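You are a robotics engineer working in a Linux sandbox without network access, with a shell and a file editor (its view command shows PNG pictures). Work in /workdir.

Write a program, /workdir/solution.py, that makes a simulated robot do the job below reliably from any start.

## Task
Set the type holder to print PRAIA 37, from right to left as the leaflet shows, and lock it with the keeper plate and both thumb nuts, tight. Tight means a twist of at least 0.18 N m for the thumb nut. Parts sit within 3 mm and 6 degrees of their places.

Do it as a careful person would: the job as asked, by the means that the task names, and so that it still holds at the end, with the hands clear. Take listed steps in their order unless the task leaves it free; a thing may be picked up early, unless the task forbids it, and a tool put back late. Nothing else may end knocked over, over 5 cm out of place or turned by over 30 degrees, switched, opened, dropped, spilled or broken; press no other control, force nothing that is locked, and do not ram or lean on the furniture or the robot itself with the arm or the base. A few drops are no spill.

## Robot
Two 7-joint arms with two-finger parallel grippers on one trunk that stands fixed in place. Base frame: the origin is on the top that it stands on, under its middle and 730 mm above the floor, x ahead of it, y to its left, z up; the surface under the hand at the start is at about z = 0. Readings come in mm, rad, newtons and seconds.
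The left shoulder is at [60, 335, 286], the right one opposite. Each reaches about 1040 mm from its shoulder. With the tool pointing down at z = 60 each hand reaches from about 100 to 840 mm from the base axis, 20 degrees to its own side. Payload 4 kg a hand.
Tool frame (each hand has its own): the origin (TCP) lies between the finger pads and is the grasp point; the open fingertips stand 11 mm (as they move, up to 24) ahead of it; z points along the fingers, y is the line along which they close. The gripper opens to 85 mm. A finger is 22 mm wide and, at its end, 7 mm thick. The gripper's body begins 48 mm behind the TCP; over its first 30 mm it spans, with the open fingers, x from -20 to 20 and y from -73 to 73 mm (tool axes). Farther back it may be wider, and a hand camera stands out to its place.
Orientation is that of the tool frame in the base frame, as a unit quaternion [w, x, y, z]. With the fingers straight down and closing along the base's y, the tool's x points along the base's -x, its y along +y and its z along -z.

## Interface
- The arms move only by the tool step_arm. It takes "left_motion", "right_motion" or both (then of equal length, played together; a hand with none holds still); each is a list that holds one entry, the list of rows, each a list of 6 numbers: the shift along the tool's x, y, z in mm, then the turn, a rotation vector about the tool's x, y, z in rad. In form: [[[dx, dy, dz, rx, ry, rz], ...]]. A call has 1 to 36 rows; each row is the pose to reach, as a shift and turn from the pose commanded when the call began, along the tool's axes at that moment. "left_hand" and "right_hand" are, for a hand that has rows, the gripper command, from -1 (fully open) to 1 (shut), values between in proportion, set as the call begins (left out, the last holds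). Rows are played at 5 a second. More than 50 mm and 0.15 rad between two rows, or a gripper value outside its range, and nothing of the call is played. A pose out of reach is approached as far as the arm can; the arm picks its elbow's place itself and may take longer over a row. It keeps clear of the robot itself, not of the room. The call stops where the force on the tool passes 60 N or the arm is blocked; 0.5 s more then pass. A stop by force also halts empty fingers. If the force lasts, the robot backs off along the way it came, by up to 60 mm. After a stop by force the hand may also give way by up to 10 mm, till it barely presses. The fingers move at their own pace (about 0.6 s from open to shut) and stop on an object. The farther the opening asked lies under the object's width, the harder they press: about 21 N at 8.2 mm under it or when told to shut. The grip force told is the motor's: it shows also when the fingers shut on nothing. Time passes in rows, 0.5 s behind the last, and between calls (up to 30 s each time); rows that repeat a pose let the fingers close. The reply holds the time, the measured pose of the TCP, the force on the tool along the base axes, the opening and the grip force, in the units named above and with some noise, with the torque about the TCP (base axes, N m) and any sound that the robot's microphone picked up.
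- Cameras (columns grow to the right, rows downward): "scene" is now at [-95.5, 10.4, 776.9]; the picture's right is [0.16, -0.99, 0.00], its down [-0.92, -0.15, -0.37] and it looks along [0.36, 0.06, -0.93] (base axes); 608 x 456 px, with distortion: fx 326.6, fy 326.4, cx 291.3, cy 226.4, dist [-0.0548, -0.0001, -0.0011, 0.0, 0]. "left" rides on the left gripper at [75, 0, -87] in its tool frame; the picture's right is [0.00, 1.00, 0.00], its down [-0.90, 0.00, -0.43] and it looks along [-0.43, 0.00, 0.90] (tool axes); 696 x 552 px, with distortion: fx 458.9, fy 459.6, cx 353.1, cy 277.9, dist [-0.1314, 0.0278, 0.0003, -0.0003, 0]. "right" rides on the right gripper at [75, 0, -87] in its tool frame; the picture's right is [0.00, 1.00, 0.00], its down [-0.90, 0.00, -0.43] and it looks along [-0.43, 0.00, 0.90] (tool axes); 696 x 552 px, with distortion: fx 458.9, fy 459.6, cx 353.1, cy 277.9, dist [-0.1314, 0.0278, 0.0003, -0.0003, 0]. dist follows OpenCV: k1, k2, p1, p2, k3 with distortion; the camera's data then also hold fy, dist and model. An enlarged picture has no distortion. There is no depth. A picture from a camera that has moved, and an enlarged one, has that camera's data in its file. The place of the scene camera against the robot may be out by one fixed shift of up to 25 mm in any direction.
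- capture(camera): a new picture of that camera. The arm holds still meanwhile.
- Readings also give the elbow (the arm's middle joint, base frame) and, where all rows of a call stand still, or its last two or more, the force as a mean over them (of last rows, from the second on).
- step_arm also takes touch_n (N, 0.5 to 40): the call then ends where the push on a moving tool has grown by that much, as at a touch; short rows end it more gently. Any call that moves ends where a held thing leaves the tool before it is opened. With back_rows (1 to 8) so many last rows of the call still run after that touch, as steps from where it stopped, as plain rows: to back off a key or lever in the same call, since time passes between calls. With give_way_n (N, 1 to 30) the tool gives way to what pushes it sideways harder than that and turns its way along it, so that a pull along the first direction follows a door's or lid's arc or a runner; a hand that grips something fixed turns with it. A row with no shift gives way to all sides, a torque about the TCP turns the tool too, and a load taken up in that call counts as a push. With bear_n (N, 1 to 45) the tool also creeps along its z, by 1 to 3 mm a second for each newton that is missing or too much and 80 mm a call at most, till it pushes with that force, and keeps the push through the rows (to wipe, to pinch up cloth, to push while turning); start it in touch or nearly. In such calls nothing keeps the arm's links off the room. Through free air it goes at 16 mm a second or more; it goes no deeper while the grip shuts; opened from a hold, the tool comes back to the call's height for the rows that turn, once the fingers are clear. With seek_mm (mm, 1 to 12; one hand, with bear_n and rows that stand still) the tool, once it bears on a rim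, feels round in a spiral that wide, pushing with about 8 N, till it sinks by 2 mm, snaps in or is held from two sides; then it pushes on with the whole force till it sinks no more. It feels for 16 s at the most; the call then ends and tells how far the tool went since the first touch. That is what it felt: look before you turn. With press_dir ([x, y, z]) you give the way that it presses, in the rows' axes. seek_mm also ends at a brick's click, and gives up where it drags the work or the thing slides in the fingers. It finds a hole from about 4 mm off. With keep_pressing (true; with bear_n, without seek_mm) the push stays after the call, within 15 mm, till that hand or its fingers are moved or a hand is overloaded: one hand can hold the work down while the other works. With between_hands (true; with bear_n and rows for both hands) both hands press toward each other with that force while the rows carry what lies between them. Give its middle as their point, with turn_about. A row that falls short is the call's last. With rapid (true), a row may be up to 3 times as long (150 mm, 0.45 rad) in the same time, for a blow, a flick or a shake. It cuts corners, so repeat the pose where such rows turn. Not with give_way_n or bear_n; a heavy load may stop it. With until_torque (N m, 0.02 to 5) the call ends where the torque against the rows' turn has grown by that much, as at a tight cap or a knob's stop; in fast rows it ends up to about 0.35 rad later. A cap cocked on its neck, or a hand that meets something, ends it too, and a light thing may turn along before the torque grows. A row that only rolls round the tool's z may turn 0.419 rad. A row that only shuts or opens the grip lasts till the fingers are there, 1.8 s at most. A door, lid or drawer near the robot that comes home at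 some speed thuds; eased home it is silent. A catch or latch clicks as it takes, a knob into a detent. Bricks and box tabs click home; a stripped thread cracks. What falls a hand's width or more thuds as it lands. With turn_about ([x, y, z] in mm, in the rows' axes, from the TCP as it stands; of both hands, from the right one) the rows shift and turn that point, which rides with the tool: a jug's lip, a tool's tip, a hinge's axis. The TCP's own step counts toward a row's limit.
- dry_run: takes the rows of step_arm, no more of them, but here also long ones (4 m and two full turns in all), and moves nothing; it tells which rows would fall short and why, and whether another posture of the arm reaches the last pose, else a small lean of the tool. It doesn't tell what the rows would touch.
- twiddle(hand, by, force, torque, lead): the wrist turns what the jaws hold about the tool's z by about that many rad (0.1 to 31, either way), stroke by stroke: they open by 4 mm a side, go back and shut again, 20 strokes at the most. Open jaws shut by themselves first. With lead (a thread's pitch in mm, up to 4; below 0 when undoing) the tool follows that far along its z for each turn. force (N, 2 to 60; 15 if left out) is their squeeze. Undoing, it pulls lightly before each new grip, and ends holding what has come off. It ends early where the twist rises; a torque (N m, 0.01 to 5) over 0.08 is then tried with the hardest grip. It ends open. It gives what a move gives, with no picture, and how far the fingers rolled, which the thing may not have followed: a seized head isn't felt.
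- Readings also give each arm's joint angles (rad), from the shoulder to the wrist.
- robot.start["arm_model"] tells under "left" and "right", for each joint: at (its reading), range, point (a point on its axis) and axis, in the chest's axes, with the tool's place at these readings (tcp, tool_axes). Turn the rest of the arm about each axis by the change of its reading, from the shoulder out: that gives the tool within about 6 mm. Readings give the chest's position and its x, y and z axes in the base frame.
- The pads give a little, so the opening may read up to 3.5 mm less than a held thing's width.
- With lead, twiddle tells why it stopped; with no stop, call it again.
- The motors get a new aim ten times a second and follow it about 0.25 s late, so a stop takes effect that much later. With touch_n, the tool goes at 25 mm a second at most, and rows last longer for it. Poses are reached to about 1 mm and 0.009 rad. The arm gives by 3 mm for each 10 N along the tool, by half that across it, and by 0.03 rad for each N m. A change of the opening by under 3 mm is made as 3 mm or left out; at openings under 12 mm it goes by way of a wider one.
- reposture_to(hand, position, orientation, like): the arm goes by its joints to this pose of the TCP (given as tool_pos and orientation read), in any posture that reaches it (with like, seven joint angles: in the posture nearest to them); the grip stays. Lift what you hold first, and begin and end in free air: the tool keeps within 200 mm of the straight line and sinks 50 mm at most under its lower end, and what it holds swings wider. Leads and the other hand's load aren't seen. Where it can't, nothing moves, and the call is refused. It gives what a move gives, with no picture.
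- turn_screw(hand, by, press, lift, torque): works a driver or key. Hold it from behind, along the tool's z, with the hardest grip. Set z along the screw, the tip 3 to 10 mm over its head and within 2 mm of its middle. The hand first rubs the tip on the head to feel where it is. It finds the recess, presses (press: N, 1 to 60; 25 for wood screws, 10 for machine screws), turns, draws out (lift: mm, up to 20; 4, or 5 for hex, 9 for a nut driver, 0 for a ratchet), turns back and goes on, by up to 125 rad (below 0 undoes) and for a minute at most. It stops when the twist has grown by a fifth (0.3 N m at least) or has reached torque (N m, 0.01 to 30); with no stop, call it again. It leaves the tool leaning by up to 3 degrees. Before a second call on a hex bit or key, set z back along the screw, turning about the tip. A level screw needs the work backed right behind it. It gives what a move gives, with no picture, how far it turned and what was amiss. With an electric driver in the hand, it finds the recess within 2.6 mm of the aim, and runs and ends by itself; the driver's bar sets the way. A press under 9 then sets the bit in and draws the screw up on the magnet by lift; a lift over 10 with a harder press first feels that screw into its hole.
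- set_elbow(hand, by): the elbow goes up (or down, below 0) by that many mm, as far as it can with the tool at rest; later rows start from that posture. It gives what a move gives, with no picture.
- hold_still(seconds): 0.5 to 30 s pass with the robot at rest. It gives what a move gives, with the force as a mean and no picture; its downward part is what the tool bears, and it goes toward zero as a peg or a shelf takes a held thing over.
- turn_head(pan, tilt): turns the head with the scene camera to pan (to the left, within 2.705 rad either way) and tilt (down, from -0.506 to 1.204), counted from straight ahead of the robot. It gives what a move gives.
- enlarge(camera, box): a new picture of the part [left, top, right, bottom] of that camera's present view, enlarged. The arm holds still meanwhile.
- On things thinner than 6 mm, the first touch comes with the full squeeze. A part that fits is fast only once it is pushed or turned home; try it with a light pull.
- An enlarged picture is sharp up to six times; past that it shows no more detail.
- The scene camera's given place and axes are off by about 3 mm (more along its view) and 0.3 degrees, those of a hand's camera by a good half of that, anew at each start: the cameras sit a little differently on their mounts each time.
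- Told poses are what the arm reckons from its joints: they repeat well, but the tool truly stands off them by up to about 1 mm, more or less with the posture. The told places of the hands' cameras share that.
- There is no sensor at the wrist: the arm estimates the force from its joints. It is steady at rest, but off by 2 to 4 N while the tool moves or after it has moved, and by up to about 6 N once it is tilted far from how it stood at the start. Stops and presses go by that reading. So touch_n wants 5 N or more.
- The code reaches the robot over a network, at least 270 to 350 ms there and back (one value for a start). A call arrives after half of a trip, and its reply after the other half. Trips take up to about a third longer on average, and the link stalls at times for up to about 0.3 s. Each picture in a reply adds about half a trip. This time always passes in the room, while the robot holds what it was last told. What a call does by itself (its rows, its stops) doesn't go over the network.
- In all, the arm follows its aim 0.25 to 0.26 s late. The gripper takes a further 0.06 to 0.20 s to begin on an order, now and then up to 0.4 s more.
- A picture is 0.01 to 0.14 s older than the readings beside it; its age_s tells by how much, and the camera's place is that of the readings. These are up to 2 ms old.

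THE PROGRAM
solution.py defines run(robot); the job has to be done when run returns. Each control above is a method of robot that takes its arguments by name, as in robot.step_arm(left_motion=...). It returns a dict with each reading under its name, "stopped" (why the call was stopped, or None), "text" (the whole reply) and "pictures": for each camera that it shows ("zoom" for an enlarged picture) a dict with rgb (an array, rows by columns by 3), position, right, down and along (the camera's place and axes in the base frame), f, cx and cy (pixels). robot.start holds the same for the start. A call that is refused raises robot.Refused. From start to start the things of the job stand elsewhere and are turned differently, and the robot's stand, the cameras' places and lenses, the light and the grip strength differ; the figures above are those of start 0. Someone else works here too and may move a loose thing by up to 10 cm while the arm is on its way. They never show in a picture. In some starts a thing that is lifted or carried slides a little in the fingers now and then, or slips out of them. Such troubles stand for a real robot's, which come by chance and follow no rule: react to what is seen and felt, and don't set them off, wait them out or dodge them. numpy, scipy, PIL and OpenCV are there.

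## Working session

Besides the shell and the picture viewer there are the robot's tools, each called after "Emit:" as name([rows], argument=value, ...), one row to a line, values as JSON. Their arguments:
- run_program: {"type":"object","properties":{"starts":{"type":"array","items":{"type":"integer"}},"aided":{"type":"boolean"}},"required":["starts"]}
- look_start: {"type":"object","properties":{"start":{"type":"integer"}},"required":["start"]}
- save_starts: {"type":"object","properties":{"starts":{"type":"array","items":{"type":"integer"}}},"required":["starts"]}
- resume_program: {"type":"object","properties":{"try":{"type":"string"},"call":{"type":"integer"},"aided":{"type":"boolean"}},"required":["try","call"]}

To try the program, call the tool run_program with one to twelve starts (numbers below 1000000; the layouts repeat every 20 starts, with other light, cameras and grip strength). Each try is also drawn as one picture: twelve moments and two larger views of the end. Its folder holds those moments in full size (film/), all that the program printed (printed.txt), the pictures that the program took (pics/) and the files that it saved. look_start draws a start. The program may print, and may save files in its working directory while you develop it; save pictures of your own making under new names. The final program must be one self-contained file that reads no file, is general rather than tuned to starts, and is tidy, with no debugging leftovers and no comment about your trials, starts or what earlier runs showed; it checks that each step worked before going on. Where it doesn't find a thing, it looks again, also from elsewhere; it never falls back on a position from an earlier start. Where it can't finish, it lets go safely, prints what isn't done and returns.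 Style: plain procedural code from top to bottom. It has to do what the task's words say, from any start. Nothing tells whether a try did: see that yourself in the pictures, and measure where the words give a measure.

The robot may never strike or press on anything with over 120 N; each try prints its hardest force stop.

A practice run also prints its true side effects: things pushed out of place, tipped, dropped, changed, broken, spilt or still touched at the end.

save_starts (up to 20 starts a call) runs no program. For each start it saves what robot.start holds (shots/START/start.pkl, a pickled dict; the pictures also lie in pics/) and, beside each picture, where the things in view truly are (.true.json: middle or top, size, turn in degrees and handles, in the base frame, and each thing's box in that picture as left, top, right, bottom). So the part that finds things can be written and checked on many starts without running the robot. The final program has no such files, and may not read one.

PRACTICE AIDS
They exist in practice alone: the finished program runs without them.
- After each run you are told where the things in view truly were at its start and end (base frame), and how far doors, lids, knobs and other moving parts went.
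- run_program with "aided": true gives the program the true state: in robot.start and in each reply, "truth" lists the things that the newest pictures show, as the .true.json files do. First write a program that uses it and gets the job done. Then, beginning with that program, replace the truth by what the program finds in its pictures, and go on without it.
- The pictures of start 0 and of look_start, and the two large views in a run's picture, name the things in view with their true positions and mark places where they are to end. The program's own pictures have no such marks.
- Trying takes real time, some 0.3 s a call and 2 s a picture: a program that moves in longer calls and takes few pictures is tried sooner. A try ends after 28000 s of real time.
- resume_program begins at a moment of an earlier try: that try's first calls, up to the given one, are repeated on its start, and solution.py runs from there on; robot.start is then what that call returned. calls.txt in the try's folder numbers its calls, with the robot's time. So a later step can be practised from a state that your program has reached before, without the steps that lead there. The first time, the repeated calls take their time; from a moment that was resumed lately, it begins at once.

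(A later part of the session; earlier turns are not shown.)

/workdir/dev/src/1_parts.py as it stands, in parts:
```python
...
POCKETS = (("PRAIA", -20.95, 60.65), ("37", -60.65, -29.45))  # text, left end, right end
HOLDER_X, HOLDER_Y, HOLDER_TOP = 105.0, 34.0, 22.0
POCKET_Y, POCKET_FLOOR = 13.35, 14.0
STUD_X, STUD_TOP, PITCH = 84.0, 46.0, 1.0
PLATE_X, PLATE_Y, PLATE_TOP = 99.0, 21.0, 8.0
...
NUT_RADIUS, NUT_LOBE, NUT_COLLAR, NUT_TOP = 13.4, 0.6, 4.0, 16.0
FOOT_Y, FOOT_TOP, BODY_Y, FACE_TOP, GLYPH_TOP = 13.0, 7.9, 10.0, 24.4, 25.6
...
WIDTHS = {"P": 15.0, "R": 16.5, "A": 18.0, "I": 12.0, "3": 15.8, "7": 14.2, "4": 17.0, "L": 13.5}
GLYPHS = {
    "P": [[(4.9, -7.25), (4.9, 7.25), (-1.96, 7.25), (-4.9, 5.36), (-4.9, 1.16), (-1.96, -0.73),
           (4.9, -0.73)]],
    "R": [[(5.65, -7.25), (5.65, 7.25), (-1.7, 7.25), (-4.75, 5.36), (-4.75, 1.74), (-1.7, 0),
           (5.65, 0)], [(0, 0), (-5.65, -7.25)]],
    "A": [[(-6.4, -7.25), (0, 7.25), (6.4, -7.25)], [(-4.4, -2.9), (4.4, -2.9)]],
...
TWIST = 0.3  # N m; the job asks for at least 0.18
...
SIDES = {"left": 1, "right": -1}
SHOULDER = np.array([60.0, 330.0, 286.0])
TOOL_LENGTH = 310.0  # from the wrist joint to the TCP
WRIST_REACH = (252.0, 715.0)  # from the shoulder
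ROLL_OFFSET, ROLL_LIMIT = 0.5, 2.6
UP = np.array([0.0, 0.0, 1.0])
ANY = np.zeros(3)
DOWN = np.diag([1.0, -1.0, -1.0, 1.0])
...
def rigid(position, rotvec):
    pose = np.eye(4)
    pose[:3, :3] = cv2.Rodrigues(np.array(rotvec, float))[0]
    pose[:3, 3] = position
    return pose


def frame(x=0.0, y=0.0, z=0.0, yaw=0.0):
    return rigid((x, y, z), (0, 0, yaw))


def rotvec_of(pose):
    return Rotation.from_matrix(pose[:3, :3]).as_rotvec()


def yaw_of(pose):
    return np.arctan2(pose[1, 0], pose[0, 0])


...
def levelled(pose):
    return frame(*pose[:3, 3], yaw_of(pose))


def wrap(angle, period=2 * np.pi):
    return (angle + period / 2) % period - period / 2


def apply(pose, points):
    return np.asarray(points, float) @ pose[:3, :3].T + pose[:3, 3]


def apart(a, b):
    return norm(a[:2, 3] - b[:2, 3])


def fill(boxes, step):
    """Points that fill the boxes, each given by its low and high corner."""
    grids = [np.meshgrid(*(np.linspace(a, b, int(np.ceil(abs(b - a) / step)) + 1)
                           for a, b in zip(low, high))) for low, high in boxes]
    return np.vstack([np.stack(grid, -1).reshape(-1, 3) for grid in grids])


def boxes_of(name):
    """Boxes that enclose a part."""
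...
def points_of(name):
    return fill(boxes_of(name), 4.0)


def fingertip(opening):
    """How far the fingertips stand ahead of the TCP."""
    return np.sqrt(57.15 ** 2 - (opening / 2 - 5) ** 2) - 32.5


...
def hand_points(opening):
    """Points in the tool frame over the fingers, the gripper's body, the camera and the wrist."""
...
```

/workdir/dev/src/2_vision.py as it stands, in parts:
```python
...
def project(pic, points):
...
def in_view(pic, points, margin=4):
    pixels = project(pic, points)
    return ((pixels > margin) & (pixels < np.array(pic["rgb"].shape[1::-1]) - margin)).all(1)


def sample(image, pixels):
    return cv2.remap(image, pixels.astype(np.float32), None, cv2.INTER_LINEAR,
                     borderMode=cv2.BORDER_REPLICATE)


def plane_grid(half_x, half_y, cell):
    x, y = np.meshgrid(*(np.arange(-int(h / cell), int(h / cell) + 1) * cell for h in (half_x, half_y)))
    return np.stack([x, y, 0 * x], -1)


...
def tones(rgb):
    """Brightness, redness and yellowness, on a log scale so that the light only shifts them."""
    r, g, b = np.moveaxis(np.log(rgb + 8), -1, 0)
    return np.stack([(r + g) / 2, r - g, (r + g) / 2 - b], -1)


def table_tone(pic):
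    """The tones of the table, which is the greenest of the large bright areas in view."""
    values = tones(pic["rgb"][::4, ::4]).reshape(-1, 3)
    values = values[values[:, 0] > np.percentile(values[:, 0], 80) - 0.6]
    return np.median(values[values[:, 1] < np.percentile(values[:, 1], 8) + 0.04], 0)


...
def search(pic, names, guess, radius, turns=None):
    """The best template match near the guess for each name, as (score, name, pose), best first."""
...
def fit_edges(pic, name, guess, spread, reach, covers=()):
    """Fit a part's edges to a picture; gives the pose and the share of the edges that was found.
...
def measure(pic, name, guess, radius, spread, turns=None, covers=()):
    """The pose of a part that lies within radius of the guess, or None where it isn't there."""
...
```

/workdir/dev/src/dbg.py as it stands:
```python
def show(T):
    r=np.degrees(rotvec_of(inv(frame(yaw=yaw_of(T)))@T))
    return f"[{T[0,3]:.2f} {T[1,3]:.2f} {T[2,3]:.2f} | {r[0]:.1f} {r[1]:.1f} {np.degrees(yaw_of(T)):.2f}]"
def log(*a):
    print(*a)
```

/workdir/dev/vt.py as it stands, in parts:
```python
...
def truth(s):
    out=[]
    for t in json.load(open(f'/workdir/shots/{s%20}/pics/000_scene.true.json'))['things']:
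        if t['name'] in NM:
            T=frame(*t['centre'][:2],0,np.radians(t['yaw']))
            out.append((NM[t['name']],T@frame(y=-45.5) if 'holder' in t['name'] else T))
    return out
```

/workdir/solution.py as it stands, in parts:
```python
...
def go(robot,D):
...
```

View /workdir/dev/a.png

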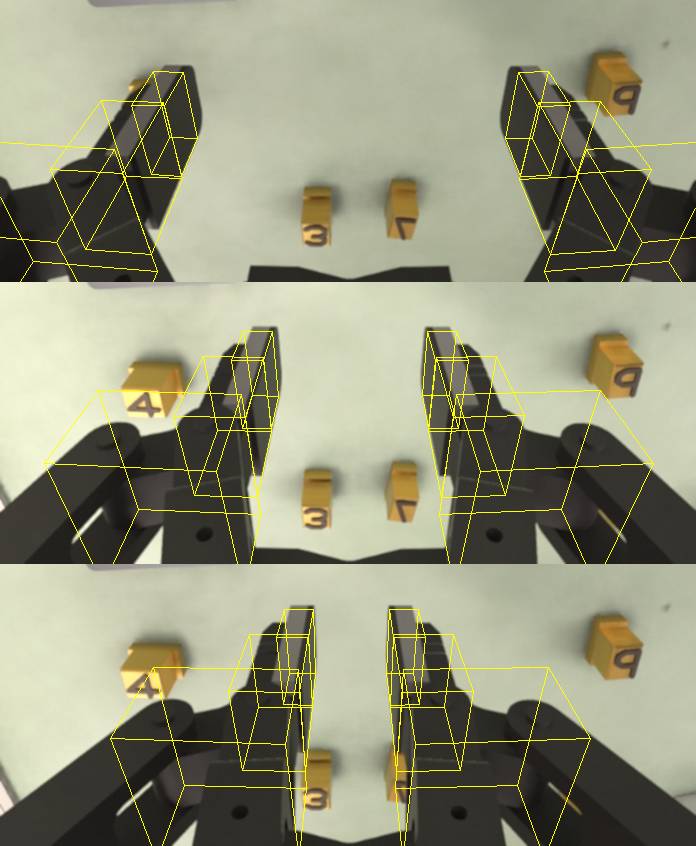

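```bash
cd /workdir/dev; cat > src/3_motion.py <<'E'
# ---------------------------------------------------------------------------------------------
# Moving the arms
# ---------------------------------------------------------------------------------------------

def tool_pose(w, hand):
    turn = Rotation.from_quat(np.roll(w["now"][hand + "_orientation"], -1))
    return rigid(w["now"][hand + "_tool_pos"], turn.as_rotvec())


def between(a, b, share):
    change = inv(a) @ b
    return a @ rigid(share * change[:3, 3], share * rotvec_of(change))


def rows_to(w, hand, poses):
    changes = [inv(w["aim"][hand]) @ pose for pose in poses]
    return {hand + "_motion": [[np.r_[change[:3, 3], rotvec_of(change)].tolist() for change in changes]]}


def play(w, hand, poses, opening=None, **options):
    """Play poses as rows; true if they were played to the end."""
    if opening is not None:
        options[hand + "_hand"] = float(1 - opening / 42.5)
    for rows in np.array_split(np.array(poses), -(-len(poses) // 36)):
        reply = w["robot"].step_arm(**rows_to(w, hand, rows), **options)
        w["now"].update(reply)
        log_move(w, hand, rows, options, reply)  #DBG
        if reply["stopped"] or norm(tool_pose(w, hand)[:3, 3] - rows[-1][:3, 3]) > 15:
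            w["aim"][hand] = tool_pose(w, hand)
            return False
        w["aim"][hand] = rows[-1]
    return True


def move(w, hand, waypoints, pace=40.0, opening=None, free=True, **options):
    """Go through waypoints at up to pace mm a row, easing in and out.

    After a move in free air the measured pose corrects the record of the commanded one.
    """
    path = [w["aim"][hand], *waypoints]
    changes = [inv(a) @ b for a, b in zip(path, path[1:])]
    marks = np.cumsum([0] + [max(norm(c[:3, 3]) / pace, norm(rotvec_of(c)) / 0.14, 1e-6) for c in changes])
    count = int(np.ceil(marks[-1] + min(marks[-1], 2)))
    speeds = np.minimum(np.minimum(np.arange(1, count + 1), np.arange(count, 0, -1)), 3)
    places = np.interp(np.cumsum(speeds) / speeds.sum() * marks[-1], marks, np.arange(len(path)))
    legs = np.minimum(places.astype(int), len(changes) - 1)
    poses = [between(path[leg], path[leg + 1], place - leg) for leg, place in zip(legs, places)]
    arrived = play(w, hand, poses, opening, **options)
    if arrived and free:
        w["aim"][hand] = between(w["aim"][hand], tool_pose(w, hand), 0.5)
    return arrived


def set_jaws(w, hand, opening):
    play(w, hand, [w["aim"][hand]] * 2, opening)


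def rise(w, hand, height):
    move(w, hand, [frame(z=height) @ w["aim"][hand]], pace=15)


def polar(hand, tool):
    """A tool pose as bearing and distance of the wrist from the shoulder, height, roll and lean."""
    wrist = tool[:3, 3] - TOOL_LENGTH * tool[:3, 2] - SHOULDER * [1, SIDES[hand], 1]
    bearing = np.arctan2(wrist[1], wrist[0])
    heading = np.arctan2(tool[1, 0] + tool[0, 1], tool[0, 0] - tool[1, 1])
    lean = rotvec_of(tool @ inv(frame(yaw=heading) @ DOWN))
    roll = wrap(SIDES[hand] * (bearing - heading) - ROLL_OFFSET)
    return np.array([bearing, norm(wrist[:2]), tool[2, 3], roll, lean[0], lean[1]])


def from_polar(hand, values):
    bearing, distance, height, roll, *lean = values
    tool = rigid(ANY, (*lean, 0)) @ frame(yaw=bearing - SIDES[hand] * (roll + ROLL_OFFSET)) @ DOWN
    wrist = SHOULDER[:2] * [1, SIDES[hand]] + distance * np.array([np.cos(bearing), np.sin(bearing)])
    tool[:3, 3] = *(wrist + TOOL_LENGTH * tool[:2, 2]), height
    return tool


def strain(hand, tool):
    """How awkward a pose is for an arm: about 0 at ease, 1 near a limit, infinite out of reach."""
    bearing, distance, height, roll, _, _ = polar(hand, tool)
    lift = height - TOOL_LENGTH * tool[2, 2] - SHOULDER[2]
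    span = np.hypot(distance, lift)
    if not (WRIST_REACH[0] < distance and span < WRIST_REACH[1] and abs(roll) < ROLL_LIMIT and abs(bearing) < 1.7):
        return np.inf
    dip = np.arccos((span ** 2 + FOREARM ** 2 - UPPER_ARM ** 2) / (2 * span * FOREARM)) - np.arctan2(lift, distance)
    forearm = [np.cos(dip) * np.cos(bearing), np.cos(dip) * np.sin(bearing), -np.sin(dip)]
    if tool[:3, 2] @ forearm < np.cos(WRIST_BEND):
        return np.inf
    stretch = (2 * span - sum(WRIST_REACH)) / np.ptp(WRIST_REACH)
    return (roll / ROLL_LIMIT) ** 6 + stretch ** 8 + (bearing / 1.6) ** 10


def obstacles(w, but=None):
    """A search tree of points in everything that stands on the table."""
    things = [apply(t["pose"], points_of(t["name"])) for t in w["things"] if t is not but and t["state"] != "held"]
    return cKDTree(np.vstack(things + [w["clutter"]]))


def clearance(tree, points, enough):
    return min(tree.query(points, distance_upper_bound=enough)[0].min(), enough)


def route(w, hand, target):
    """Waypoints round the shoulder to the target, as low as they stay well clear of things."""
    start, end = polar(hand, w["aim"][hand]), polar(hand, target)
    joint = w["now"][hand + "_joint angles"][6]
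    start[3] = joint + wrap(start[3] - joint)
    load = [apply(t["in_hand"], fill(boxes_of(t["name"]), 12.0)) for t in w["things"] if t["state"] == "held"]
    body = np.vstack([hand_points(round(w["now"][hand + "_opening"], -1)), *load])
    tree, options = obstacles(w), []
    for lift, timing in product((0, 20, 45, 80, 130, 190), (1, 3, 1 / 3)):
        waypoints = []
        for share in np.linspace(0, 1, 25):
            roll_share = share ** timing if timing >= 1 else 1 - (1 - share) ** (1 / timing)
            values = start + (end - start) * [share, share, share, roll_share, share, share]
            values[2] = max(values[2], min(start[2], end[2]) + lift)
            waypoints.append(from_polar(hand, values))
        points = np.vstack([apply(pose, body) for pose in waypoints])
        room = min(clearance(tree, points, TRAVEL_ROOM), points[:, 2].min())
        options.append((room - 0.02 * lift, waypoints + [target]))
        if room >= TRAVEL_ROOM:
            break
    return max(options, key=lambda option: option[0])[1]


def can_reach(w, hand, waypoints):
    reply = w["robot"].dry_run(**rows_to(w, hand, waypoints))
    if "would fall short" in reply["text"]: log("   dry run:", reply["text"])  #DBG
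    return "would fall short" not in reply["text"]


def park(w, hand):
    """Swing an arm out to its side, clear of the other arm and of the head camera's view."""
    if hand in w["working"]:
        target = from_polar(hand, (SIDES[hand] * 1.5, 310, 260, 0, 0, 0))
        if not move(w, hand, route(w, hand, target), 48):
            rise(w, hand, 60)
            move(w, hand, route(w, hand, target), 48)
        w["working"].discard(hand)


def take_turn(w, hand):
    for other in w["working"] - {hand}:
        park(w, other)
    w["working"].add(hand)


def travel(w, hand, target, opening=None):
    take_turn(w, hand)
    loaded = any(thing["state"] == "held" for thing in w["things"])
    return move(w, hand, route(w, hand, target), 26 if loaded else 45, opening)


E
python3 - <<'E'
s=open('src/1_parts.py').read()
s=s.replace("""TOOL_LENGTH = 310.0  # from the wrist joint to the TCP
""","""UPPER_ARM, FOREARM, TOOL_LENGTH = 421.0, 314.0, 310.0
""").replace("ROLL_OFFSET, ROLL_LIMIT = 0.5, 2.6\n","ROLL_OFFSET, ROLL_LIMIT, WRIST_BEND = 0.5, 2.7, 1.85\nTRAVEL_ROOM = 16.0\n")
open('src/1_parts.py','w').write(s)
E
cat > src/4_survey.py <<'E'
# ---------------------------------------------------------------------------------------------
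# Mapping the table and calibrating the cameras
# ---------------------------------------------------------------------------------------------

FROM_AFAR = (6, 6, 1.5, 0.004, 0.004, 0.1)
STANDING = (3, 3, 0.7, 0.004, 0.004, 0.1)
UNCALIBRATED = (8, 8, 15, 0.008, 0.008, 0.1)
IN_FINGERS = (1.5, 1.5, 1.5, 0.06, 0.06, 0.06)


def outline(mask, pic, points):
    cv2.fillConvexPoly(mask, cv2.convexHull(np.round(project(pic, points)).astype(np.int32)), 1)


def disc(radius):
    return cv2.getStructuringElement(cv2.MORPH_ELLIPSE, (2 * radius + 1,) * 2)


def regions(mask, smallest):
    """The connected parts of a mask that have at least so many cells, largest first."""
    _, labels, stats, _ = cv2.connectedComponentsWithStats(mask.astype(np.uint8))
    return [labels == k for k in 1 + np.argsort(-stats[1:, 4]) if stats[k, 4] >= smallest]


def convex(mask):
    hull = cv2.convexHull(cv2.findNonZero(mask.astype(np.uint8)))
    return cv2.fillConvexPoly(np.zeros(mask.shape, np.uint8), hull, 1) > 0


def bare_table(pic):
    bright, red, yellow = np.moveaxis(tones(pic["rgb"]) - table_tone(pic), -1, 0)
    return (abs(red + 0.02) < 0.075) & (abs(yellow) < 0.25) & (bright > -0.7)


def robot_points():
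    """The robot's fixed parts: the camera post with its foot and the two arm bases."""
    angles = np.linspace(0, 2 * np.pi, 32, endpoint=False)
    columns = [(0, 0, 60, 12), (0, 0, 34, 400)] + [(SHOULDER[0], s * SHOULDER[1], 50, 340) for s in (1, -1)]
    return np.array([(x + r * np.cos(a), y + r * np.sin(a), z)
                     for x, y, r, top in columns for a in angles for z in np.arange(top, 0, -10)])


def map_clutter(w, pic):
    """Points round everything else on the table, as high as its outline in the picture allows."""
    known = np.zeros(pic["rgb"].shape[:2], np.uint8)
    for thing in w["things"]:
        for box in boxes_of(thing["name"]):
            outline(known, pic, apply(thing["pose"], fill([box], 500)))
    ball = fill([((-1, -1, -1), (1, 1, 1))], 0.7)
    ball *= 68 / norm(ball, axis=1)[:, None]
    links = [(ANY, 200 * UP)]
    for hand, side in SIDES.items():
        joints = [SHOULDER * [1, side, 0], SHOULDER * [1, side, 1], np.array(w["now"][hand + "_elbow"])]
        links += [(joints[0], joints[1]), (joints[1], (joints[1] + joints[2]) / 2)]
    for a, b in links:
        outline(known, pic, np.vstack([a + ball, b + ball]))
    table = bare_table(pic)
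    other = convex(regions(table, 1)[0]) & ~table & (cv2.dilate(known, disc(3)) == 0)
    other = cv2.morphologyEx(other.astype(np.uint8), cv2.MORPH_OPEN, disc(4))
    paper = other & (tones(pic["rgb"])[..., 0] > table_tone(pic)[0] - 0.15)

    cell = 8.0
    grid = plane_grid(360, 760, cell) + [400, 0, 0]

    def seen(mask, z):
        pixels = project(pic, grid.reshape(-1, 3) + z * UP).reshape(*grid.shape[:2], 2)
        return sample(mask.astype(np.float32), pixels) > 0.5

    tallest = np.zeros(grid.shape[:2])
    for region in regions(seen(other, 0), 1):
        tallest[region] = min(2 * cell * cv2.distanceTransform(region.astype(np.uint8), cv2.DIST_L2, 3).max(), 170)
    for leaflet in map(convex, regions(seen(paper, 0), 400)):
        tallest[leaflet] = LEAFLET_SLOPE * cell * np.cumsum(leaflet, 1)[leaflet]
    points, standing = [robot_points()], tallest > 0
    for z in np.arange(0, 280, cell):
        standing &= seen(~table, z) & (tallest >= z)
        rim = standing & (cv2.erode(standing.astype(np.uint8), disc(2)) == 0) | standing & (tallest < z + cell)
        points.append(grid[rim] + z * UP)
    w["clutter"] = np.vstack(points)
    w["table"] = grid[seen(table, 0)]


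def small_spots(w, pic):
    """Places on the table that look like a slug or like a nut."""
    cell, half, plane = 2.0, 620, frame(280, 0, 12)
    grid = apply(plane, plane_grid(half, half, cell))
    pixels = project(pic, grid.reshape(-1, 3)).reshape(*grid.shape[:2], 2)
    bright, red, yellow = np.moveaxis(tones(sample(pic["rgb"], pixels)) - table_tone(pic), -1, 0)
    off_table = sample(regions(bare_table(pic), 1)[0].astype(np.float32), pixels) < 0.5
    near_table = cv2.distanceTransform(off_table.astype(np.uint8), cv2.DIST_L2, 3) * cell < 24
    on_holder = (abs(apply(inv(w["holder"]["pose"]), grid)[..., :2]) < [HOLDER_X + 8, HOLDER_Y + 8]).all(-1)
    nearby = (grid[..., 0] > -20) & (grid[..., 0] < 720)
    brass = (yellow > 0.3) & (red < 0.55 * yellow + 0.1)
    dark = (bright < -0.55) & (yellow < 0.25) & ~on_holder
    spots = []
    for names, mask, allowed in ((tuple(GLYPHS), brass, near_table | on_holder), (("nut",), dark, near_table)):
        mask = mask.astype(np.float32)
        peaks = (cv2.GaussianBlur(mask, (0, 0), 7 / cell) - cv2.GaussianBlur(mask, (0, 0), 22 / cell)) * allowed * nearby
        while peaks.max() > 0.3:
            row, column = np.unravel_index(peaks.argmax(), peaks.shape)
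            spots.append((names, grid[row, column]))
            cv2.circle(peaks, (int(column), int(row)), int(20 / cell), 0, -1)
    return spots


def shift_holder(w, pose):
    """Record where the holder stands; what is set in it goes along."""
    change = frame(*pose[:2, 3], 0, yaw_of(pose)) @ inv(w["holder"]["pose"])
    for thing in w["things"]:
        if thing["state"] == "set":
            thing["pose"] = change @ thing["pose"]


def correct_head_camera(w, change):
    told = w["head_view"]["told"]
    w["correction"]["scene"] = inv(told) @ change @ told @ w["correction"]["scene"]
    w["head_view"]["pose"] = told @ w["correction"]["scene"]


def survey(w):
    """With both arms aside, find the holder, the loose parts and the clutter; true if that worked."""
    for hand in SIDES:
        park(w, hand)
    wide = w["head_view"] = capture(w, "scene")
    guess = search(wide, ("holder",), frame(320), 330)[0][2]
    pose = measure(enlarge(w, wide, guess[:3, 3], 150), "holder", guess, 15, UNCALIBRATED)
    if pose is None:
        return False
    correct_head_camera(w, frame(z=-pose[2, 3]))
    shift_holder(w, pose)
    w["things"] = [thing for thing in w["things"] if thing["state"] == "set"]
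    if not any(thing["name"] == "plate" for thing in w["things"]):
        pose = measure(wide, "plate", frame(280), 420, FROM_AFAR)
        if pose is not None:
            w["things"].append({"name": "plate", "pose": frame(*pose[:2, 3], 0, yaw_of(pose)), "state": "loose"})
    close_ups = []
    for names, spot in small_spots(w, wide):
        if not any(in_view(pic, [spot], 50)[0] for pic in close_ups):
            close_ups.append(enlarge(w, wide, spot, 105))
        pic = min(close_ups, key=lambda p: abs(project(p, [spot]) / p["rgb"].shape[1::-1] - 0.5).max())
        score, name, pose = search(pic, names, frame(*spot[:2]), 12)[0]
        pose, share = fit_edges(pic, name, pose, FROM_AFAR, 1.0)
        log(f"   spot {spot[:2].round()} {name} score {score:.2f} share {share:.2f} {show(pose)}")  #DBG
        if score > 0.7 and share > 0.5 and all(apart(pose, thing["pose"]) > 10 for thing in w["things"]):
            w["things"].append({"name": name, "pose": frame(*pose[:2, 3], 0, yaw_of(pose)), "state": "loose"})
    map_clutter(w, wide)
    log_map(w, wide)  #DBG
    return True


def overlook(hand, place, height, roll, back):
    """A tool pose from which the hand camera looks down on a place."""
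    values = polar(hand, frame(*place[:2, 3], height) @ DOWN)
    values[3] = roll
    return from_polar(hand, values) @ frame(x=-back)


def set_covers(w, but=None):
    """The boxes of the parts in the holder, which hide some of its edges."""
    return [(t["pose"], box) for t in w["things"] if t["state"] == "set" and t is not but and t is not w["holder"]
            for box in boxes_of(t["name"])]


def calibrate(w, hand):
    """Find how a hand camera truly sits on its mount, from three views of the holder."""
    views = []
    for height, roll, back in ((170, 1.7, 45), (115, -0.2, 20), (125, -2.1, 20)):
        if not travel(w, hand, overlook(hand, w["holder"]["pose"], height, roll, back), 85):
            return False
        pic = capture(w, hand)
        pose = measure(pic, "holder", w["holder"]["pose"], 45, UNCALIBRATED, covers=set_covers(w))
        if pose is None:
            return False
        views.append((pic["told"], inv(pic["pose"]) @ pose))
    corners = fill([((-70, -70, 20), (70, 70, 20))], 500)

    def misfit(v):
        wanted = apply(frame(v[6], v[7], 0, v[8]), corners)
        errors = [apply(told @ rigid(v[:3], v[3:6]) @ seen, corners) - wanted for told, seen in views]
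        return np.r_[np.ravel(errors), 0.1 * v[:3], 80 * v[3:6]]

    fit = least_squares(misfit, np.r_[np.zeros(6), pose[:2, 3], yaw_of(pose)])
    log(f"   calibrated {hand}: {fit.x.round(4).tolist()} worst {abs(fit.fun[:-6]).max():.2f}")  #DBG
    if abs(fit.fun).max() > 1.5:
        return False
    holder = frame(*fit.x[6:8], 0, fit.x[8])
    if not w["calibrated"]:
        change = frame(*(holder - w["holder"]["pose"])[:2, 3])
        correct_head_camera(w, change)
        for thing in w["things"]:
            thing["pose"] = change @ thing["pose"]
        map_clutter(w, w["head_view"])
    shift_holder(w, holder)
    w["correction"][hand] = rigid(fit.x[:3], fit.x[3:6])
    w["calibrated"].add(hand)
    return True


E
sed -i 's/^TWIST = /LEAFLET_SLOPE = 1.4  # the leaflets stand behind the work and lean back\nTWIST = /' src/1_parts.py
sed -i 's/np.array(w\["now"\]\[hand + "_elbow"\])\]/SHOULDER * [1, side, 1] + [0, 40 * side, 210]]/; s/(joints\[1\], (joints\[1\] + joints\[2\]) \/ 2)/(joints[1], joints[2])/' src/4_survey.py
cat > src/5_grasp.py <<'E'
# ---------------------------------------------------------------------------------------------
# Choosing a grip and picking a part up
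# ---------------------------------------------------------------------------------------------

def grip(width, lowest, heading, along=0.0, lean=0.0):
    """A grip across a width, with the fingertips that high over the part's underside.

    Its "hold" is the tool's pose in the part's frame.
    """
    height = lowest + 6 * np.cos(lean) + 11 * abs(np.sin(lean))
    hold = frame(along, 0, height, heading) @ DOWN @ rigid(ANY, (0, lean, 0)) @ frame(z=6 - fingertip(width))
    return {"hold": hold, "width": width, "opening": width + 9, "lean": lean}


def setting_grips(name, beside):
    """The grips with which a part can be set. The fingers must not overlap a slug's neighbour."""
    if name == "plate":
        return [grip(2 * PLATE_Y, 1.5, heading) for heading in (0, np.pi)]
    if name == "nut":
        return [grip(2 * NUT_RADIUS, 10.5, heading) for heading in np.arange(10) * np.pi / 5]
    along = WIDTHS[name] / 2 - 12.3 if beside else 0.0
    return [grip(2 * BODY_Y, FOOT_TOP + 3, heading, along) for heading in (0, np.pi)]


def moving_grips(name):
    """The grips, also leaning ones, with which a part can be moved to a better place."""
    leans = (0, 0.15, -0.15, 0.3, -0.3, 0.45, -0.45)
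    if name == "plate":
        return [grip(2 * PLATE_Y, 1.5, heading, along, lean)
                for heading in (0, np.pi) for along in (0, 12, -12) for lean in leans[:3]]
    if name == "nut":
        return [grip(2 * NUT_RADIUS, NUT_COLLAR, k * np.pi / 5, 0, lean) for k in range(10) for lean in leans]
    return [grip(WIDTHS[name] if k % 2 else 2 * BODY_Y, FOOT_TOP + 2, k * np.pi / 2, 0, lean)
            for k in range(4) for lean in leans]


def twins(name):
    """The turns after which a part looks the same."""
    count = {"I": 2, "plate": 2, "nut": 10}.get(name, 1)
    return [frame(yaw=2 * np.pi * k / count) for k in range(count)]


def viewpoint(name, tool):
    """From where the hand looks at a part that it is about to grip, or has let go."""
    return tool @ (frame(x=-25, z=-85) if name == "plate" else frame(x=-20, z=-48))


def grip_cost(hand, name, tool, opening, tree):
    """The lower the better, for ease of reach and room round the hand; infinite where it can't be."""
    cost = max(strain(hand, tool), strain(hand, viewpoint(name, tool)))
    if cost == np.inf:
        return cost
    points = apply(tool, hand_points(opening))
    room = clearance(tree, points, 12.0)
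    return cost + (12 - room) / 4 if room > 3.2 and points[:, 2].min() > 0.5 else np.inf


def pick_options(w, thing, pose, grips, tree):
    """The ways to pick a part up from a pose, best first."""
    options = []
    for hand, choice in product(SIDES, grips):
        tool = pose @ choice["hold"]
        cost = grip_cost(hand, thing["name"], tool, choice["opening"], tree)
        cost += 2 * abs(choice["lean"]) + 0.5 * (hand not in w["working"])
        cost += sum(penalty for h, failed, penalty in w["failures"]
                    if h == hand and apart(failed, tool) < 8 and norm(rotvec_of(inv(failed) @ tool)) < 0.12)
        if cost < 9:
            options.append({**choice, "hand": hand, "tool": tool, "cost": cost, "thing": thing})
    return sorted(options, key=lambda option: option["cost"])


def plan_direct(w, thing, pose, place, grips, tree):
    """The best way to take a part from a pose straight to its place in the holder, or None."""
    plans = []
    for option, twin in product(pick_options(w, thing, pose, grips, tree), twins(thing["name"])):
        tool = w["holder"]["pose"] @ place @ twin @ option["hold"]
        cost = option["cost"] + strain(option["hand"], tool)
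        if thing["name"] == "nut":
            cost += abs(polar(option["hand"], tool)[3])
        if cost < np.inf:
            plans.append({**option, "cost": cost, "place": place @ twin})
    return min(plans, key=lambda plan: plan["cost"], default=None)


def free_spot(w, thing, hand, hold, opening, place, grips):
    """A pose on the bare table where a part held so can be put down and then be gripped well."""
    tree = obstacles(w, thing)
    spots = w["table"][::7]
    spots = spots[(spots[:, 0] > 140) & (spots[:, 0] < 460) & (abs(spots[:, 1]) < 260)]
    merit = np.minimum(tree.query(spots)[0], 90) - 0.08 * norm(spots - thing["pose"][:3, 3], axis=1)
    yaws = yaw_of(thing["pose"]) + np.radians(sorted(range(-180, 180, 30), key=abs))
    for enough, spot, yaw in product((0.8, 3), spots[np.argsort(-merit)[:80:2]], yaws):
        pose = frame(*spot[:2], 0, yaw)
        if (grip_cost(hand, thing["name"], pose @ hold, opening, tree) < enough
                and clearance(tree, apply(pose, points_of(thing["name"])), 12.0) >= 12):
            onward = plan_direct(w, thing, pose, place, grips, tree)
            if onward and onward["cost"] < enough + 0.8:
                return pose
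    return None


def plan_pick(w, name, place, grips):
    """How to pick up a loose part: for its place if that can be done, else for a free spot."""
    things = [thing for thing in w["things"] if thing["name"] == name and thing["state"] == "loose"]
    plans = [plan_direct(w, thing, thing["pose"], place, grips, obstacles(w, thing)) for thing in things]
    if any(plans):
        return min(filter(None, plans), key=lambda plan: plan["cost"])
    for thing in things:
        for option in pick_options(w, thing, thing["pose"], moving_grips(name), obstacles(w, thing))[:6]:
            if free_spot(w, thing, option["hand"], option["hold"], option["opening"], place, grips) is not None:
                return {**option, "place": None}
    return None


def look_at(w, hand, thing, radius=12):
    """Measure a standing part with the hand camera; None if it isn't where it was thought to be."""
    name, pic = thing["name"], capture(w, hand)
    if name != "plate":
        pic = enlarge(w, pic, apply(thing["pose"], 16 * UP), radius + 16)
    return measure(pic, name, thing["pose"], radius, STANDING, covers=set_covers(w, thing))


def holding(w, plan):
    return -4.5 < w["now"][plan["hand"] + "_opening"] - plan["width"] < 2.5


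def pick(w, plan):
    """Look at the part from close by, grip it and lift it; true if it is in the fingers."""
    hand, thing = plan["hand"], plan["thing"]
    name, view = thing["name"], viewpoint(thing["name"], plan["tool"])
    log(f"pick {name} {hand} cost {plan['cost']:.2f} lean {plan['lean']} direct {plan['place'] is not None} polar {polar(hand, plan['tool']).round(2).tolist()}")  #DBG
    take_turn(w, hand)
    if not can_reach(w, hand, route(w, hand, view) + [plan["tool"]]):
        w["failures"].append((hand, plan["tool"], np.inf))
        return False
    arrived = travel(w, hand, view, 85 if name == "plate" else plan["opening"])
    pose = look_at(w, hand, thing) if arrived else None
    if pose is None:
        w["failures"].append((hand, plan["tool"], 3))
        w["mapped"] = False
        return False
    turned = abs(wrap(yaw_of(pose) - yaw_of(thing["pose"]))) > 0.35
    thing["pose"] = levelled(pose)
    if turned:
        return False
    tool = thing["pose"] @ plan["hold"]
    over = frame(z=boxes_of(name)[0][1][2] + 8 - apply(tool, fingertip(plan["width"]) * UP)[2] + pose[2, 3]) @ tool
    if (move(w, hand, [frame(z=45) @ tool, over], 15, plan["opening"])
            and move(w, hand, [tool], 5, touch_n=8)):
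        set_jaws(w, hand, 0)
        if holding(w, plan):
            thing.update(state="held", in_hand=inv(tool_pose(w, hand)) @ thing["pose"])
            thing["in_hand"][1, 3] = 0
            rise(w, hand, 30)
            return True
        set_jaws(w, hand, plan["opening"])
    rise(w, hand, 45)
    w["failures"].append((hand, plan["tool"], 3))
    w["mapped"] = False
    return False


def check_hold(w, plan, pic):
    """Measure how the part sits in the fingers; false if it is gone or can't be made out."""
    thing = plan["thing"]
    if not holding(w, plan):
        return False
    name, guess = thing["name"], pic["tool"] @ thing["in_hand"]
    if name == "plate":
        pose, share = fit_edges(pic, name, guess, IN_FINGERS, 4.0)
        log(f"   held plate share {share:.2f}")  #DBG
    else:
        pic = enlarge(w, pic, apply(guess, 16 * UP), 24)
        pose = measure(pic, name, guess, 6, IN_FINGERS, np.radians([-4, 0, 4]))
    if pose is None:
        return False
    log(f"   in hand change {show(inv(guess) @ pose)} opening {w['now'][plan['hand'] + '_opening']}")  #DBG
    thing["in_hand"] = inv(pic["tool"]) @ pose
    return True


def let_go(w, plan, state):
    """Open the fingers and draw back to where the part can be looked at."""
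    hand, thing = plan["hand"], plan["thing"]
    thing.update(state=state, pose=levelled(tool_pose(w, hand) @ thing["in_hand"]))
    set_jaws(w, hand, plan["opening"])
    tool = w["aim"][hand]
    move(w, hand, [frame(z=30) @ tool, viewpoint(thing["name"], tool)], 15)


def put_down(w, plan, place, grips):
    """Stand the held part on a free spot of the table, to be gripped anew."""
    hand, thing = plan["hand"], plan["thing"]
    spot = free_spot(w, thing, hand, inv(thing["in_hand"]), plan["opening"], place, grips)
    spot = thing["pose"] if spot is None else spot
    log(f"put down at {show(spot)}")  #DBG
    travel(w, hand, frame(z=40) @ spot @ inv(thing["in_hand"]))
    check_hold(w, plan, capture(w, hand))
    if not holding(w, plan):
        return
    move(w, hand, [frame(z=8) @ spot @ inv(thing["in_hand"])], 10)
    move(w, hand, [frame(z=-1.2) @ spot @ inv(thing["in_hand"])], 2, free=False, touch_n=7)
    let_go(w, plan, "loose")
    thing["pose"] = spot


E
cat > src/6_job.py <<'E'
# ---------------------------------------------------------------------------------------------
# Setting the parts
# ---------------------------------------------------------------------------------------------

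def see_holder(w, pic, guess, spread):
    """The holder's pose in a hand camera's picture, or None if it isn't near the guess."""
    covers = set_covers(w) + [(pic["tool"] @ t["in_hand"], (np.array(low) - 2, np.array(high) + 2))
                              for t in w["things"] if t["state"] == "held" for low, high in boxes_of(t["name"])]
    pose, share = fit_edges(pic, "holder", guess, spread, 3.0, covers)
    log(f"   holder share {share:.2f} {show(pose)}")  #DBG
    return pose if share > 0.55 else None


def bring_over(w, plan, lookout, hover):
    """Carry the part to hover over the holder, measuring the holder on the way and then the part.

    Gives the holder's pose, or None if the part was lost or the holder isn't where it was.
    """
    hand, thing, holder = plan["hand"], plan["thing"], w["holder"]["pose"]
    if not travel(w, hand, holder @ lookout @ inv(thing["in_hand"])):
        return None
    holder = see_holder(w, capture(w, hand), holder, STANDING)
    if holder is None:
        return None
    shift_holder(w, holder)
    if not move(w, hand, [holder @ hover @ inv(thing["in_hand"])], 20):
        return None
    pic = capture(w, hand)
    see_holder(w, pic, holder, (0.2, 0.2, 0.2, 0.002, 0.002, 0.002))  #DBG
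    return holder if check_hold(w, plan, pic) else None


def guide(w, plan, holder, places, pace, **options):
    """Move the held part through poses given in the holder's frame."""
    hold = inv(plan["thing"]["in_hand"])
    done = move(w, plan["hand"], [holder @ place @ hold for place in places], pace, **options)
    log(f"      part at {show(reached(w, plan, holder))} for {show(places[-1])}")  #DBG
    return done


def reached(w, plan, holder):
    """Where the held part is in the holder's frame, by the arm's reading."""
    return inv(holder) @ tool_pose(w, plan["hand"]) @ plan["thing"]["in_hand"]


def ease_down(w, plan, holder, place, depth, wiggles):
    """Lower the held part to that height over its place, wiggling it if it is caught on the way."""
    target = frame(z=depth) @ place
    for size in (0.6, 1.0, 1.5, None):
        guide(w, plan, holder, [target], 1.5, free=False, touch_n=7)
        height = (reached(w, plan, holder) - place)[2, 3]
        if height < depth + 1.2 or size is None or not holding(w, plan):
            break
        pressed = frame(z=max(height - 2, depth)) @ place
        guide(w, plan, holder, [pressed @ frame(*size * np.array(v)) for v in wiggles] + [pressed], 0.8, free=False)
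    return holding(w, plan) and height < depth + 1.2


def camera_side(plan):
    """Toward which end of the holder the hand camera stands when the part is set."""
    return np.sign((plan["place"] @ plan["hold"])[0, 0])


def set_slug(w, plan, slack, last):
    """Lower a slug beside its place, which is slack away from the pocket's far end at the least."""
    place = plan["place"]
    aside = frame(x=-4) @ place
    lookout = frame(x=30 * camera_side(plan) - place[0, 3], z=42) @ place
    holder = bring_over(w, plan, lookout, frame(z=32) @ aside)
    if holder is None:
        return False
    rim = HOLDER_TOP - POCKET_FLOOR
    entry = frame(x=-min(slack / 2, 2.0)) @ place
    if not guide(w, plan, holder, [frame(z=29) @ aside, frame(z=rim + 3) @ aside, frame(z=rim + 2) @ entry], 5, touch_n=8):
        return False
    if not ease_down(w, plan, holder, entry, 0.3, [(0, 1, 0, 0), (-0.5, -1, 0, 0), (0.5, 0, 0, 0)]):
        return False
    if not last:
        guide(w, plan, holder, [frame(x=0.5, z=0.2) @ place], 1.0, free=False)
    let_go(w, plan, "set")
    return verify(w, plan, holder)


def verify(w, plan, holder):
    thing = plan["thing"]
    thing["pose"] = holder @ plan["place"]
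    pose = look_at(w, plan["hand"], thing, 5)
    if pose is None:
        return False
    log(f"   VERIFY {thing['name']} {show(inv(holder) @ pose)} wanted {show(plan['place'])}")  #DBG
    thing["pose"] = w["holder"]["pose"] @ inv(holder) @ pose
    return True


def set_plate(w, plan):
    place = plan["place"]
    holder = bring_over(w, plan, frame(30 * camera_side(plan), -50, 42) @ place, frame(z=32) @ place)
    if holder is None:
        return False
    guide(w, plan, holder, [frame(z=STUD_TOP - HOLDER_TOP + 2.5) @ place], 3)
    wiggles = [(0, 1, 0, 0), (1, 0, 0, 0), (0, -1, 0, 0), (-1, 0, 0, 0), (0, 0, 0, 0.012), (0, 0, 0, -0.012)]
    if not ease_down(w, plan, holder, place, 0.0, wiggles):
        return False
    let_go(w, plan, "set")
    return verify(w, plan, holder) or True


def set_nut(w, plan):
    place, hand = plan["place"], plan["hand"]
    back = frame(*-25 * (place @ plan["hold"])[:2, 0], 30)
    holder = bring_over(w, plan, back @ place, frame(z=24) @ place)
    if holder is None:
        return False
    guide(w, plan, holder, [frame(z=18.5) @ place], 3)
    guide(w, plan, holder, [frame(z=10) @ place], 1, free=False, touch_n=6)
    enlarge(w, capture(w, hand), apply(holder @ place, 24 * UP), 30)
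    for _ in range(6):
        reply = w["robot"].twiddle(hand=hand, by=31, force=20, torque=TWIST, lead=PITCH)
        w["now"].update(reply)
        w["aim"][hand] = tool_pose(w, hand)
        log_move(w, hand, [w["aim"][hand]], {"twiddle": 1}, reply)  #DBG
        log(f"      part at {show(reached(w, plan, holder))}")  #DBG
        pic = enlarge(w, capture(w, hand), apply(tool_pose(w, hand) @ plan["thing"]["in_hand"], 12 * UP), 30)
        pose = measure(pic, "nut", tool_pose(w, hand) @ plan["thing"]["in_hand"], 6, IN_FINGERS)
        if pose is not None:
            log(f"   nut {show(inv(holder) @ pose)}")
        if reply["stopped"]:
            break
    let_go(w, plan, "set")
    return verify(w, plan, holder) or True


def install(w, name, place, beside, set_part):
    grips = setting_grips(name, beside)
    for _ in range(6):
        if not w["mapped"]:
            w["mapped"] = survey(w)
        plan = plan_pick(w, name, place, grips)
        if plan is None:
            w["mapped"] = False
        elif plan["hand"] not in w["calibrated"]:
            w["mapped"] = calibrate(w, plan["hand"])
        elif pick(w, plan):
            if plan["place"] is None:
                put_down(w, plan, place, grips)
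            elif set_part(plan):
                return plan["thing"]
            else:
                raise RuntimeError("not set")
    raise RuntimeError("no tries left")


def run(robot):
    holder = {"name": "holder", "pose": frame(), "state": "set"}
    w = {"robot": robot, "now": dict(robot.start), "holder": holder, "things": [holder], "failures": [],
         "clutter": robot_points(), "working": set(SIDES), "calibrated": set(), "mapped": False,
         "correction": {camera: np.eye(4) for camera in ("scene", *SIDES)}, "mounts": {hand: [] for hand in SIDES}}
    w["aim"] = {hand: tool_pose(w, hand) for hand in SIDES}
    robot.turn_head(pan=0.0, tilt=1.1)
    for text, left, right in POCKETS:
        for k, name in enumerate(text):
            place = frame(right - WIDTHS[name] / 2, 0, POCKET_FLOOR)
            slug = install(w, name, place, k > 0, lambda plan: set_slug(w, plan, right - WIDTHS[name] - left, k == len(text) - 1))
            right = (inv(holder["pose"]) @ slug["pose"])[0, 3] - WIDTHS[name] / 2
    install(w, "plate", frame(z=HOLDER_TOP), False, lambda plan: set_plate(w, plan))
    for x in (STUD_X, -STUD_X):
        install(w, "nut", frame(x, 0, HOLDER_TOP + PLATE_TOP), False, lambda plan: set_nut(w, plan))
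    for hand in SIDES:
        park(w, hand)
E
cat >> src/dbg.py <<'E'
USUAL=('text','clock','pictures','truth','head pan, tilt','chest position','chest axes','stopped')
def log_move(w,hand,rows,options,reply):
    extra={k:v for k,v in reply.items() if k not in USUAL and not k.startswith(('left_','right_')) and 'joints allow' not in k}
    err=(tool_pose(w,hand)-rows[-1])[:3,3]
    print(f"      > t{reply['clock']} {hand[0]} n{len(rows)} {list(options.values())} at {reply[hand+'_tool_pos']} err {err.round(1).tolist()} F {reply[hand+'_wrist_force']} o {reply[hand+'_opening']} j7 {reply[hand+'_joint angles'][6]}", ('STOP '+reply['stopped']) if reply['stopped'] else '', extra or '')
def log_map(w,pic):
    im=np.zeros((900,1500,3),np.uint8)
    P=np.vstack([w['clutter']]+[apply(t['pose'],points_of(t['name'])) for t in w['things']])
    for p in w['table']: cv2.circle(im,(int(750-p[1]),int(800-p[0])),1,(0,90,0),-1)
    for p in P[np.argsort(P[:,2])]: cv2.circle(im,(int(750-p[1]),int(800-p[0])),3,(255-min(255,int(p[2]*2)),120,min(255,int(p[2]*1.5))),-1)
    for t in w['things']: cv2.putText(im,t['name'],(int(765-t['pose'][1,3]),int(800-t['pose'][0,3])),0,0.7,(255,255,255),2)
    cv2.imwrite(f"map_{int(w['now']['clock'])}.png",im)
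E
cat > build.sh <<'E'
cd /workdir/dev
if [ "$1" = final ]; then cat src/[1-9]*.py | grep -v '#DBG' > ../solution.py; else cat src/[1-9]*.py src/dbg.py $1 > ../solution.py; fi
python3 -c "import runpy;runpy.run_path('/workdir/solution.py')"
E
bash build.sh; cat > t3.py <<'E'
from vt import *
D=pickle.load(open('../runs/005_start0/D.pkl','rb'))
class Fake:
    start=pickle.load(open('../shots/0/start.pkl','rb'))
    def capture(s,camera): return {'pictures':{camera:D[0][2]}}
    def enlarge(s,camera,box): return {'pictures':{'zoom':D[0][2]}}
holder = {"name": "holder", "pose": frame(), "state": "set"}
w = {"robot": Fake(), "now": dict(Fake.start), "holder": holder, "things": [holder], "failures": [],"clutter": robot_points(), "working": set(), "calibrated": set(), "mapped": False,"correction": {camera: np.eye(4) for camera in ("scene", *SIDES)}, "mounts": {hand: [] for hand in SIDES}}
w["aim"] = {hand: tool_pose(w, hand) for hand in SIDES}
t0=time.time();survey(w);print(time.time()-t0,len(w['clutter']))
w['clutter']=robot_points()
for s in range(20):
    T=truth(s);w['things']=[dict(name=n,pose=p,state='set' if n=='holder' else 'loose') for n,p in T];w['holder']=w['things'][0];o=[]
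    for n,x in zip(list('PRAIA37')+['plate','nut','nut'],[53,37,20,5,-11,-37,-53,0,84,-84]):
        p=plan_pick(w,n,frame(x,0,14),setting_grips(n,n not in 'P3'))
        o.append(f"{n}:{p['hand'][0]}{p['cost']:.1f}{'' if p['place'] is not None else '*%.2f'%p['lean']}" if p else n+':NONE')
        if p: p['thing'].update(state='set',pose=w['holder']['pose']@frame(x,0,14));w['working']={p['hand']}
    print(s,*o)
print(time.time()-t0)
E
python3 t3.py | cut -c1-120
```

```text
   measure holder: holder score 0.86 share 0.96 [386.89 -6.32 15.65 | 0.1 0.1 -87.04] from guess [-0.19 -11.04 15.65 | 0
   measure plate: plate score 0.89 share 1.00 [195.44 14.80 0.43 | -0.0 -0.0 22.13] from guess [-84.56 14.80 0.43 | -0.0
   spot [ 302. -134.] L score 0.58 share 0.43 [312.16 -136.13 -0.12 | 0.0 0.0 168.20]
   spot [ 296. -190.] L score 0.66 share 0.58 [298.37 -194.59 -0.13 | -0.1 -0.0 141.98]
   spot [320. 236.] 4 score 0.60 share 0.46 [307.91 229.60 0.05 | 0.0 0.0 -25.42]
   spot [398. 158.] 4 score 0.64 share 0.77 [401.12 158.17 0.08 | -0.0 -0.0 -93.05]
   spot [ 416. -462.] L score 0.59 share 0.49 [420.84 -465.85 -0.08 | 0.0 0.0 -32.85]
   spot [ 188. -232.] I score 0.71 share 0.73 [188.77 -233.79 -0.03 | -0.0 -0.0 -23.28]
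   spot [ 340. -202.] 7 score 0.64 share 0.47 [341.53 -202.26 0.13 | 0.0 -0.0 72.20]
   spot [ 340. -346.] L score 0.58 share 0.52 [346.23 -345.26 0.03 | 0.0 0.0 33.70]
   spot [ 310. -324.] 4 score 0.60 share 0.48 [323.35 -338.82 0.09 | 0.0 0.0 0.73]
   spot [270. 226.] L score 0.61 share 0.54 [278.88 235.85 0.03 | 0.0 -0.0 -0.87]
   spot [ 310. -350.] 4 score 0.61 share 0.49 [323.35 -338.86 0.04 | 0.0 0.0 0.88]
   spot [148. 260.] 4 score 0.66 share 0.41 [146.98 250.23 0.07 | 0.0 0.0 -111.32]
   spot [ 330. -328.] 4 score 0.64 share 0.44 [322.86 -338.73 0.03 | 0.0 0.0 -4.82]
   spot [168. 140.] 4 score 0.61 share 0.54 [155.55 143.76 -0.02 | 0.0 0.0 78.56]
   spot [ 368. -248.] nut score 0.80 share 0.59 [365.99 -246.68 0.27 | -0.0 -0.0 6.25]
   spot [ 440. -172.] nut score 0.79 share 0.57 [437.62 -170.07 0.23 | -0.0 -0.0 -5.33]
   spot [ 394. -396.] nut score 0.46 share 0.41 [393.94 -392.17 -0.04 | -0.0 -0.0 12.80]
   spot [ 84. -22.] nut score 0.52 share 0.27 [85.51 -23.78 0.10 | 0.0 -0.0 7.98]
   spot [82.  8.] nut score 0.47 share 0.29 [83.14 11.01 -0.00 | 0.0 -0.0 -11.45]
   spot [ 320. -392.] nut score 0.43 share 0.39 [316.45 -391.49 0.09 | -0.0 -0.0 -9.72]
   spot [ 468. -516.] nut score 0.50 share 0.40 [464.94 -521.10 0.12 | 0.0 -0.0 6.09]
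   spot [ 460. -496.] nut score 0.40 share 0.28 [464.81 -506.20 0.24 | -0.0 0.0 14.05]
   spot [ 440. -488.] nut score 0.45 share 0.39 [424.81 -492.53 -0.09 | -0.0 0.0 -18.28]
   spot [ 620. -474.] nut score 0.47 share 0.33 [624.85 -466.71 0.27 | 0.0 0.0 -13.43]
   spot [ 374. -394.] nut score 0.41 share 0.33 [394.37 -400.75 0.35 | -0.0 0.0 14.84]
   spot [ 466. -620.] nut score 0.34 share 0.21 [473.49 -634.57 0.28 | -0.0 -0.0 14.59]
   spot [ 420. -444.] nut score 0.48 share 0.36 [417.32 -447.27 -0.18 | -0.0 -0.0 -18.69]
   spot [ 316. -412.] nut score 0.25 share 0.34 [315.76 -414.42 0.13 | -0.0 0.0 4.09]
2.884265422821045 27098
0 P:r0.8 R:r0.1 A:r0.4 I:l0.7 A:r2.5 3:r0.1 7:r0.2 plate:r0.1 nut:r0.1 nut:r0.3
1 P:r0.0 R:r0.0 A:r0.3 I:r0.1 A:l1.4 3:r0.8 7:l0.7 plate:l0.0 nut:l0.2 nut:l0.2
2 P:l0.3 R:l0.1 A:l0.3 I:l0.2 A:r0.6 3:r0.1 7:r0.1 plate:l0.9 nut:l0.2 nut:r0.7
3 P:r0.1*0.00 R:l0.8*0.00 A:l0.1 I:l0.8 A:r0.9 3:l0.6 7:l0.1 plate:l0.0 nut:l0.4 nut:l0.4
4 P:r1.4 R:r0.0 A:r0.3 I:l0.6 A:r1.4 3:r2.0 7:l0.9 plate:l2.1 nut:l0.1 nut:l0.4
5 P:l0.0 R:l0.0*0.00 A:l0.3 I:l0.0 A:l0.9 3:l0.1 7:l0.0 plate:r0.7 nut:r0.2 nut:r0.1
6 P:r0.3*0.00 R:r0.2 A:r0.3 I:l1.4*-0.15 A:l2.6 3:r1.0*0.00 7:l0.6 plate:r0.8 nut:r0.2 nut:r0.0
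7 P:r1.9 R:r0.7*-0.30 A:r0.1 I:l1.2 A:r1.4 3:l1.7 7:r1.2 plate:l0.7 nut:l0.3 nut:l0.3
8 P:r0.8 R:r0.2 A:r0.8 I:r0.1 A:l0.8*0.00 3:l0.4 7:l0.5 plate:l0.1 nut:l0.3 nut:l0.3
9 P:l0.1 R:l0.0 A:r0.7 I:r0.0 A:r0.5 3:r1.3*0.15 7:r0.8 plate:r0.1 nut:r0.2 nut:r0.0
10 P:l0.5 R:l0.3 A:l0.1 I:l0.0 A:l1.0 3:r0.7 7:r0.0 plate:r0.1 nut:r0.3 nut:r0.1
11 P:r0.6 R:l1.2 A:l0.1 I:l0.3 A:l0.5 3:r1.1 7:r0.2*0.00 plate:r0.0 nut:r0.3 nut:r0.1
12 P:r1.3 R:r0.4 A:r0.1 I:r0.4 A:l1.6 3:l0.0 7:r0.5 plate:r0.0 nut:r0.2 nut:l0.6
13 P:r0.6 R:l1.4 A:l0.7 I:l0.1 A:r0.9 3:r0.0 7:l0.7 plate:l0.0 nut:l0.3 nut:l0.2
14 P:r0.6 R:r0.4 A:l0.5*0.00 I:l0.0 A:l0.3*0.00 3:l0.1*0.00 7:l0.0*0.00 plate:r0.7 nut:r0.3 nut:r0.2
15 P:l3.4 R:l0.4 A:l0.7 I:l0.2 A:r0.8 3:r0.1 7:r0.5*-0.15 plate:r0.0 nut:r0.5 nut:l0.8
16 P:r0.6 R:l1.4 A:l0.0 I:l0.0 A:l0.0 3:r0.6*0.00 7:r0.5 plate:r0.0 nut:r0.2 nut:r0.2
17 P:l0.8 R:r1.7 A:r0.2 I:r0.0 A:r1.6 3:r1.5 7:r0.1 plate:r0.2 nut:r0.3 nut:r0.1
18 P:r0.6 R:r0.4 A:r0.2 I:r0.0 A:r0.3 3:r0.3 7:r0.1 plate:r0.5 nut:r0.3 nut:r0.1
19 P:l0.5 R:r0.8 A:r0.1 I:r0.1 A:r0.6 3:r0.1 7:r0.1 plate:r0.0 nut:r0.3 nut:r0.1
5.634098529815674
```

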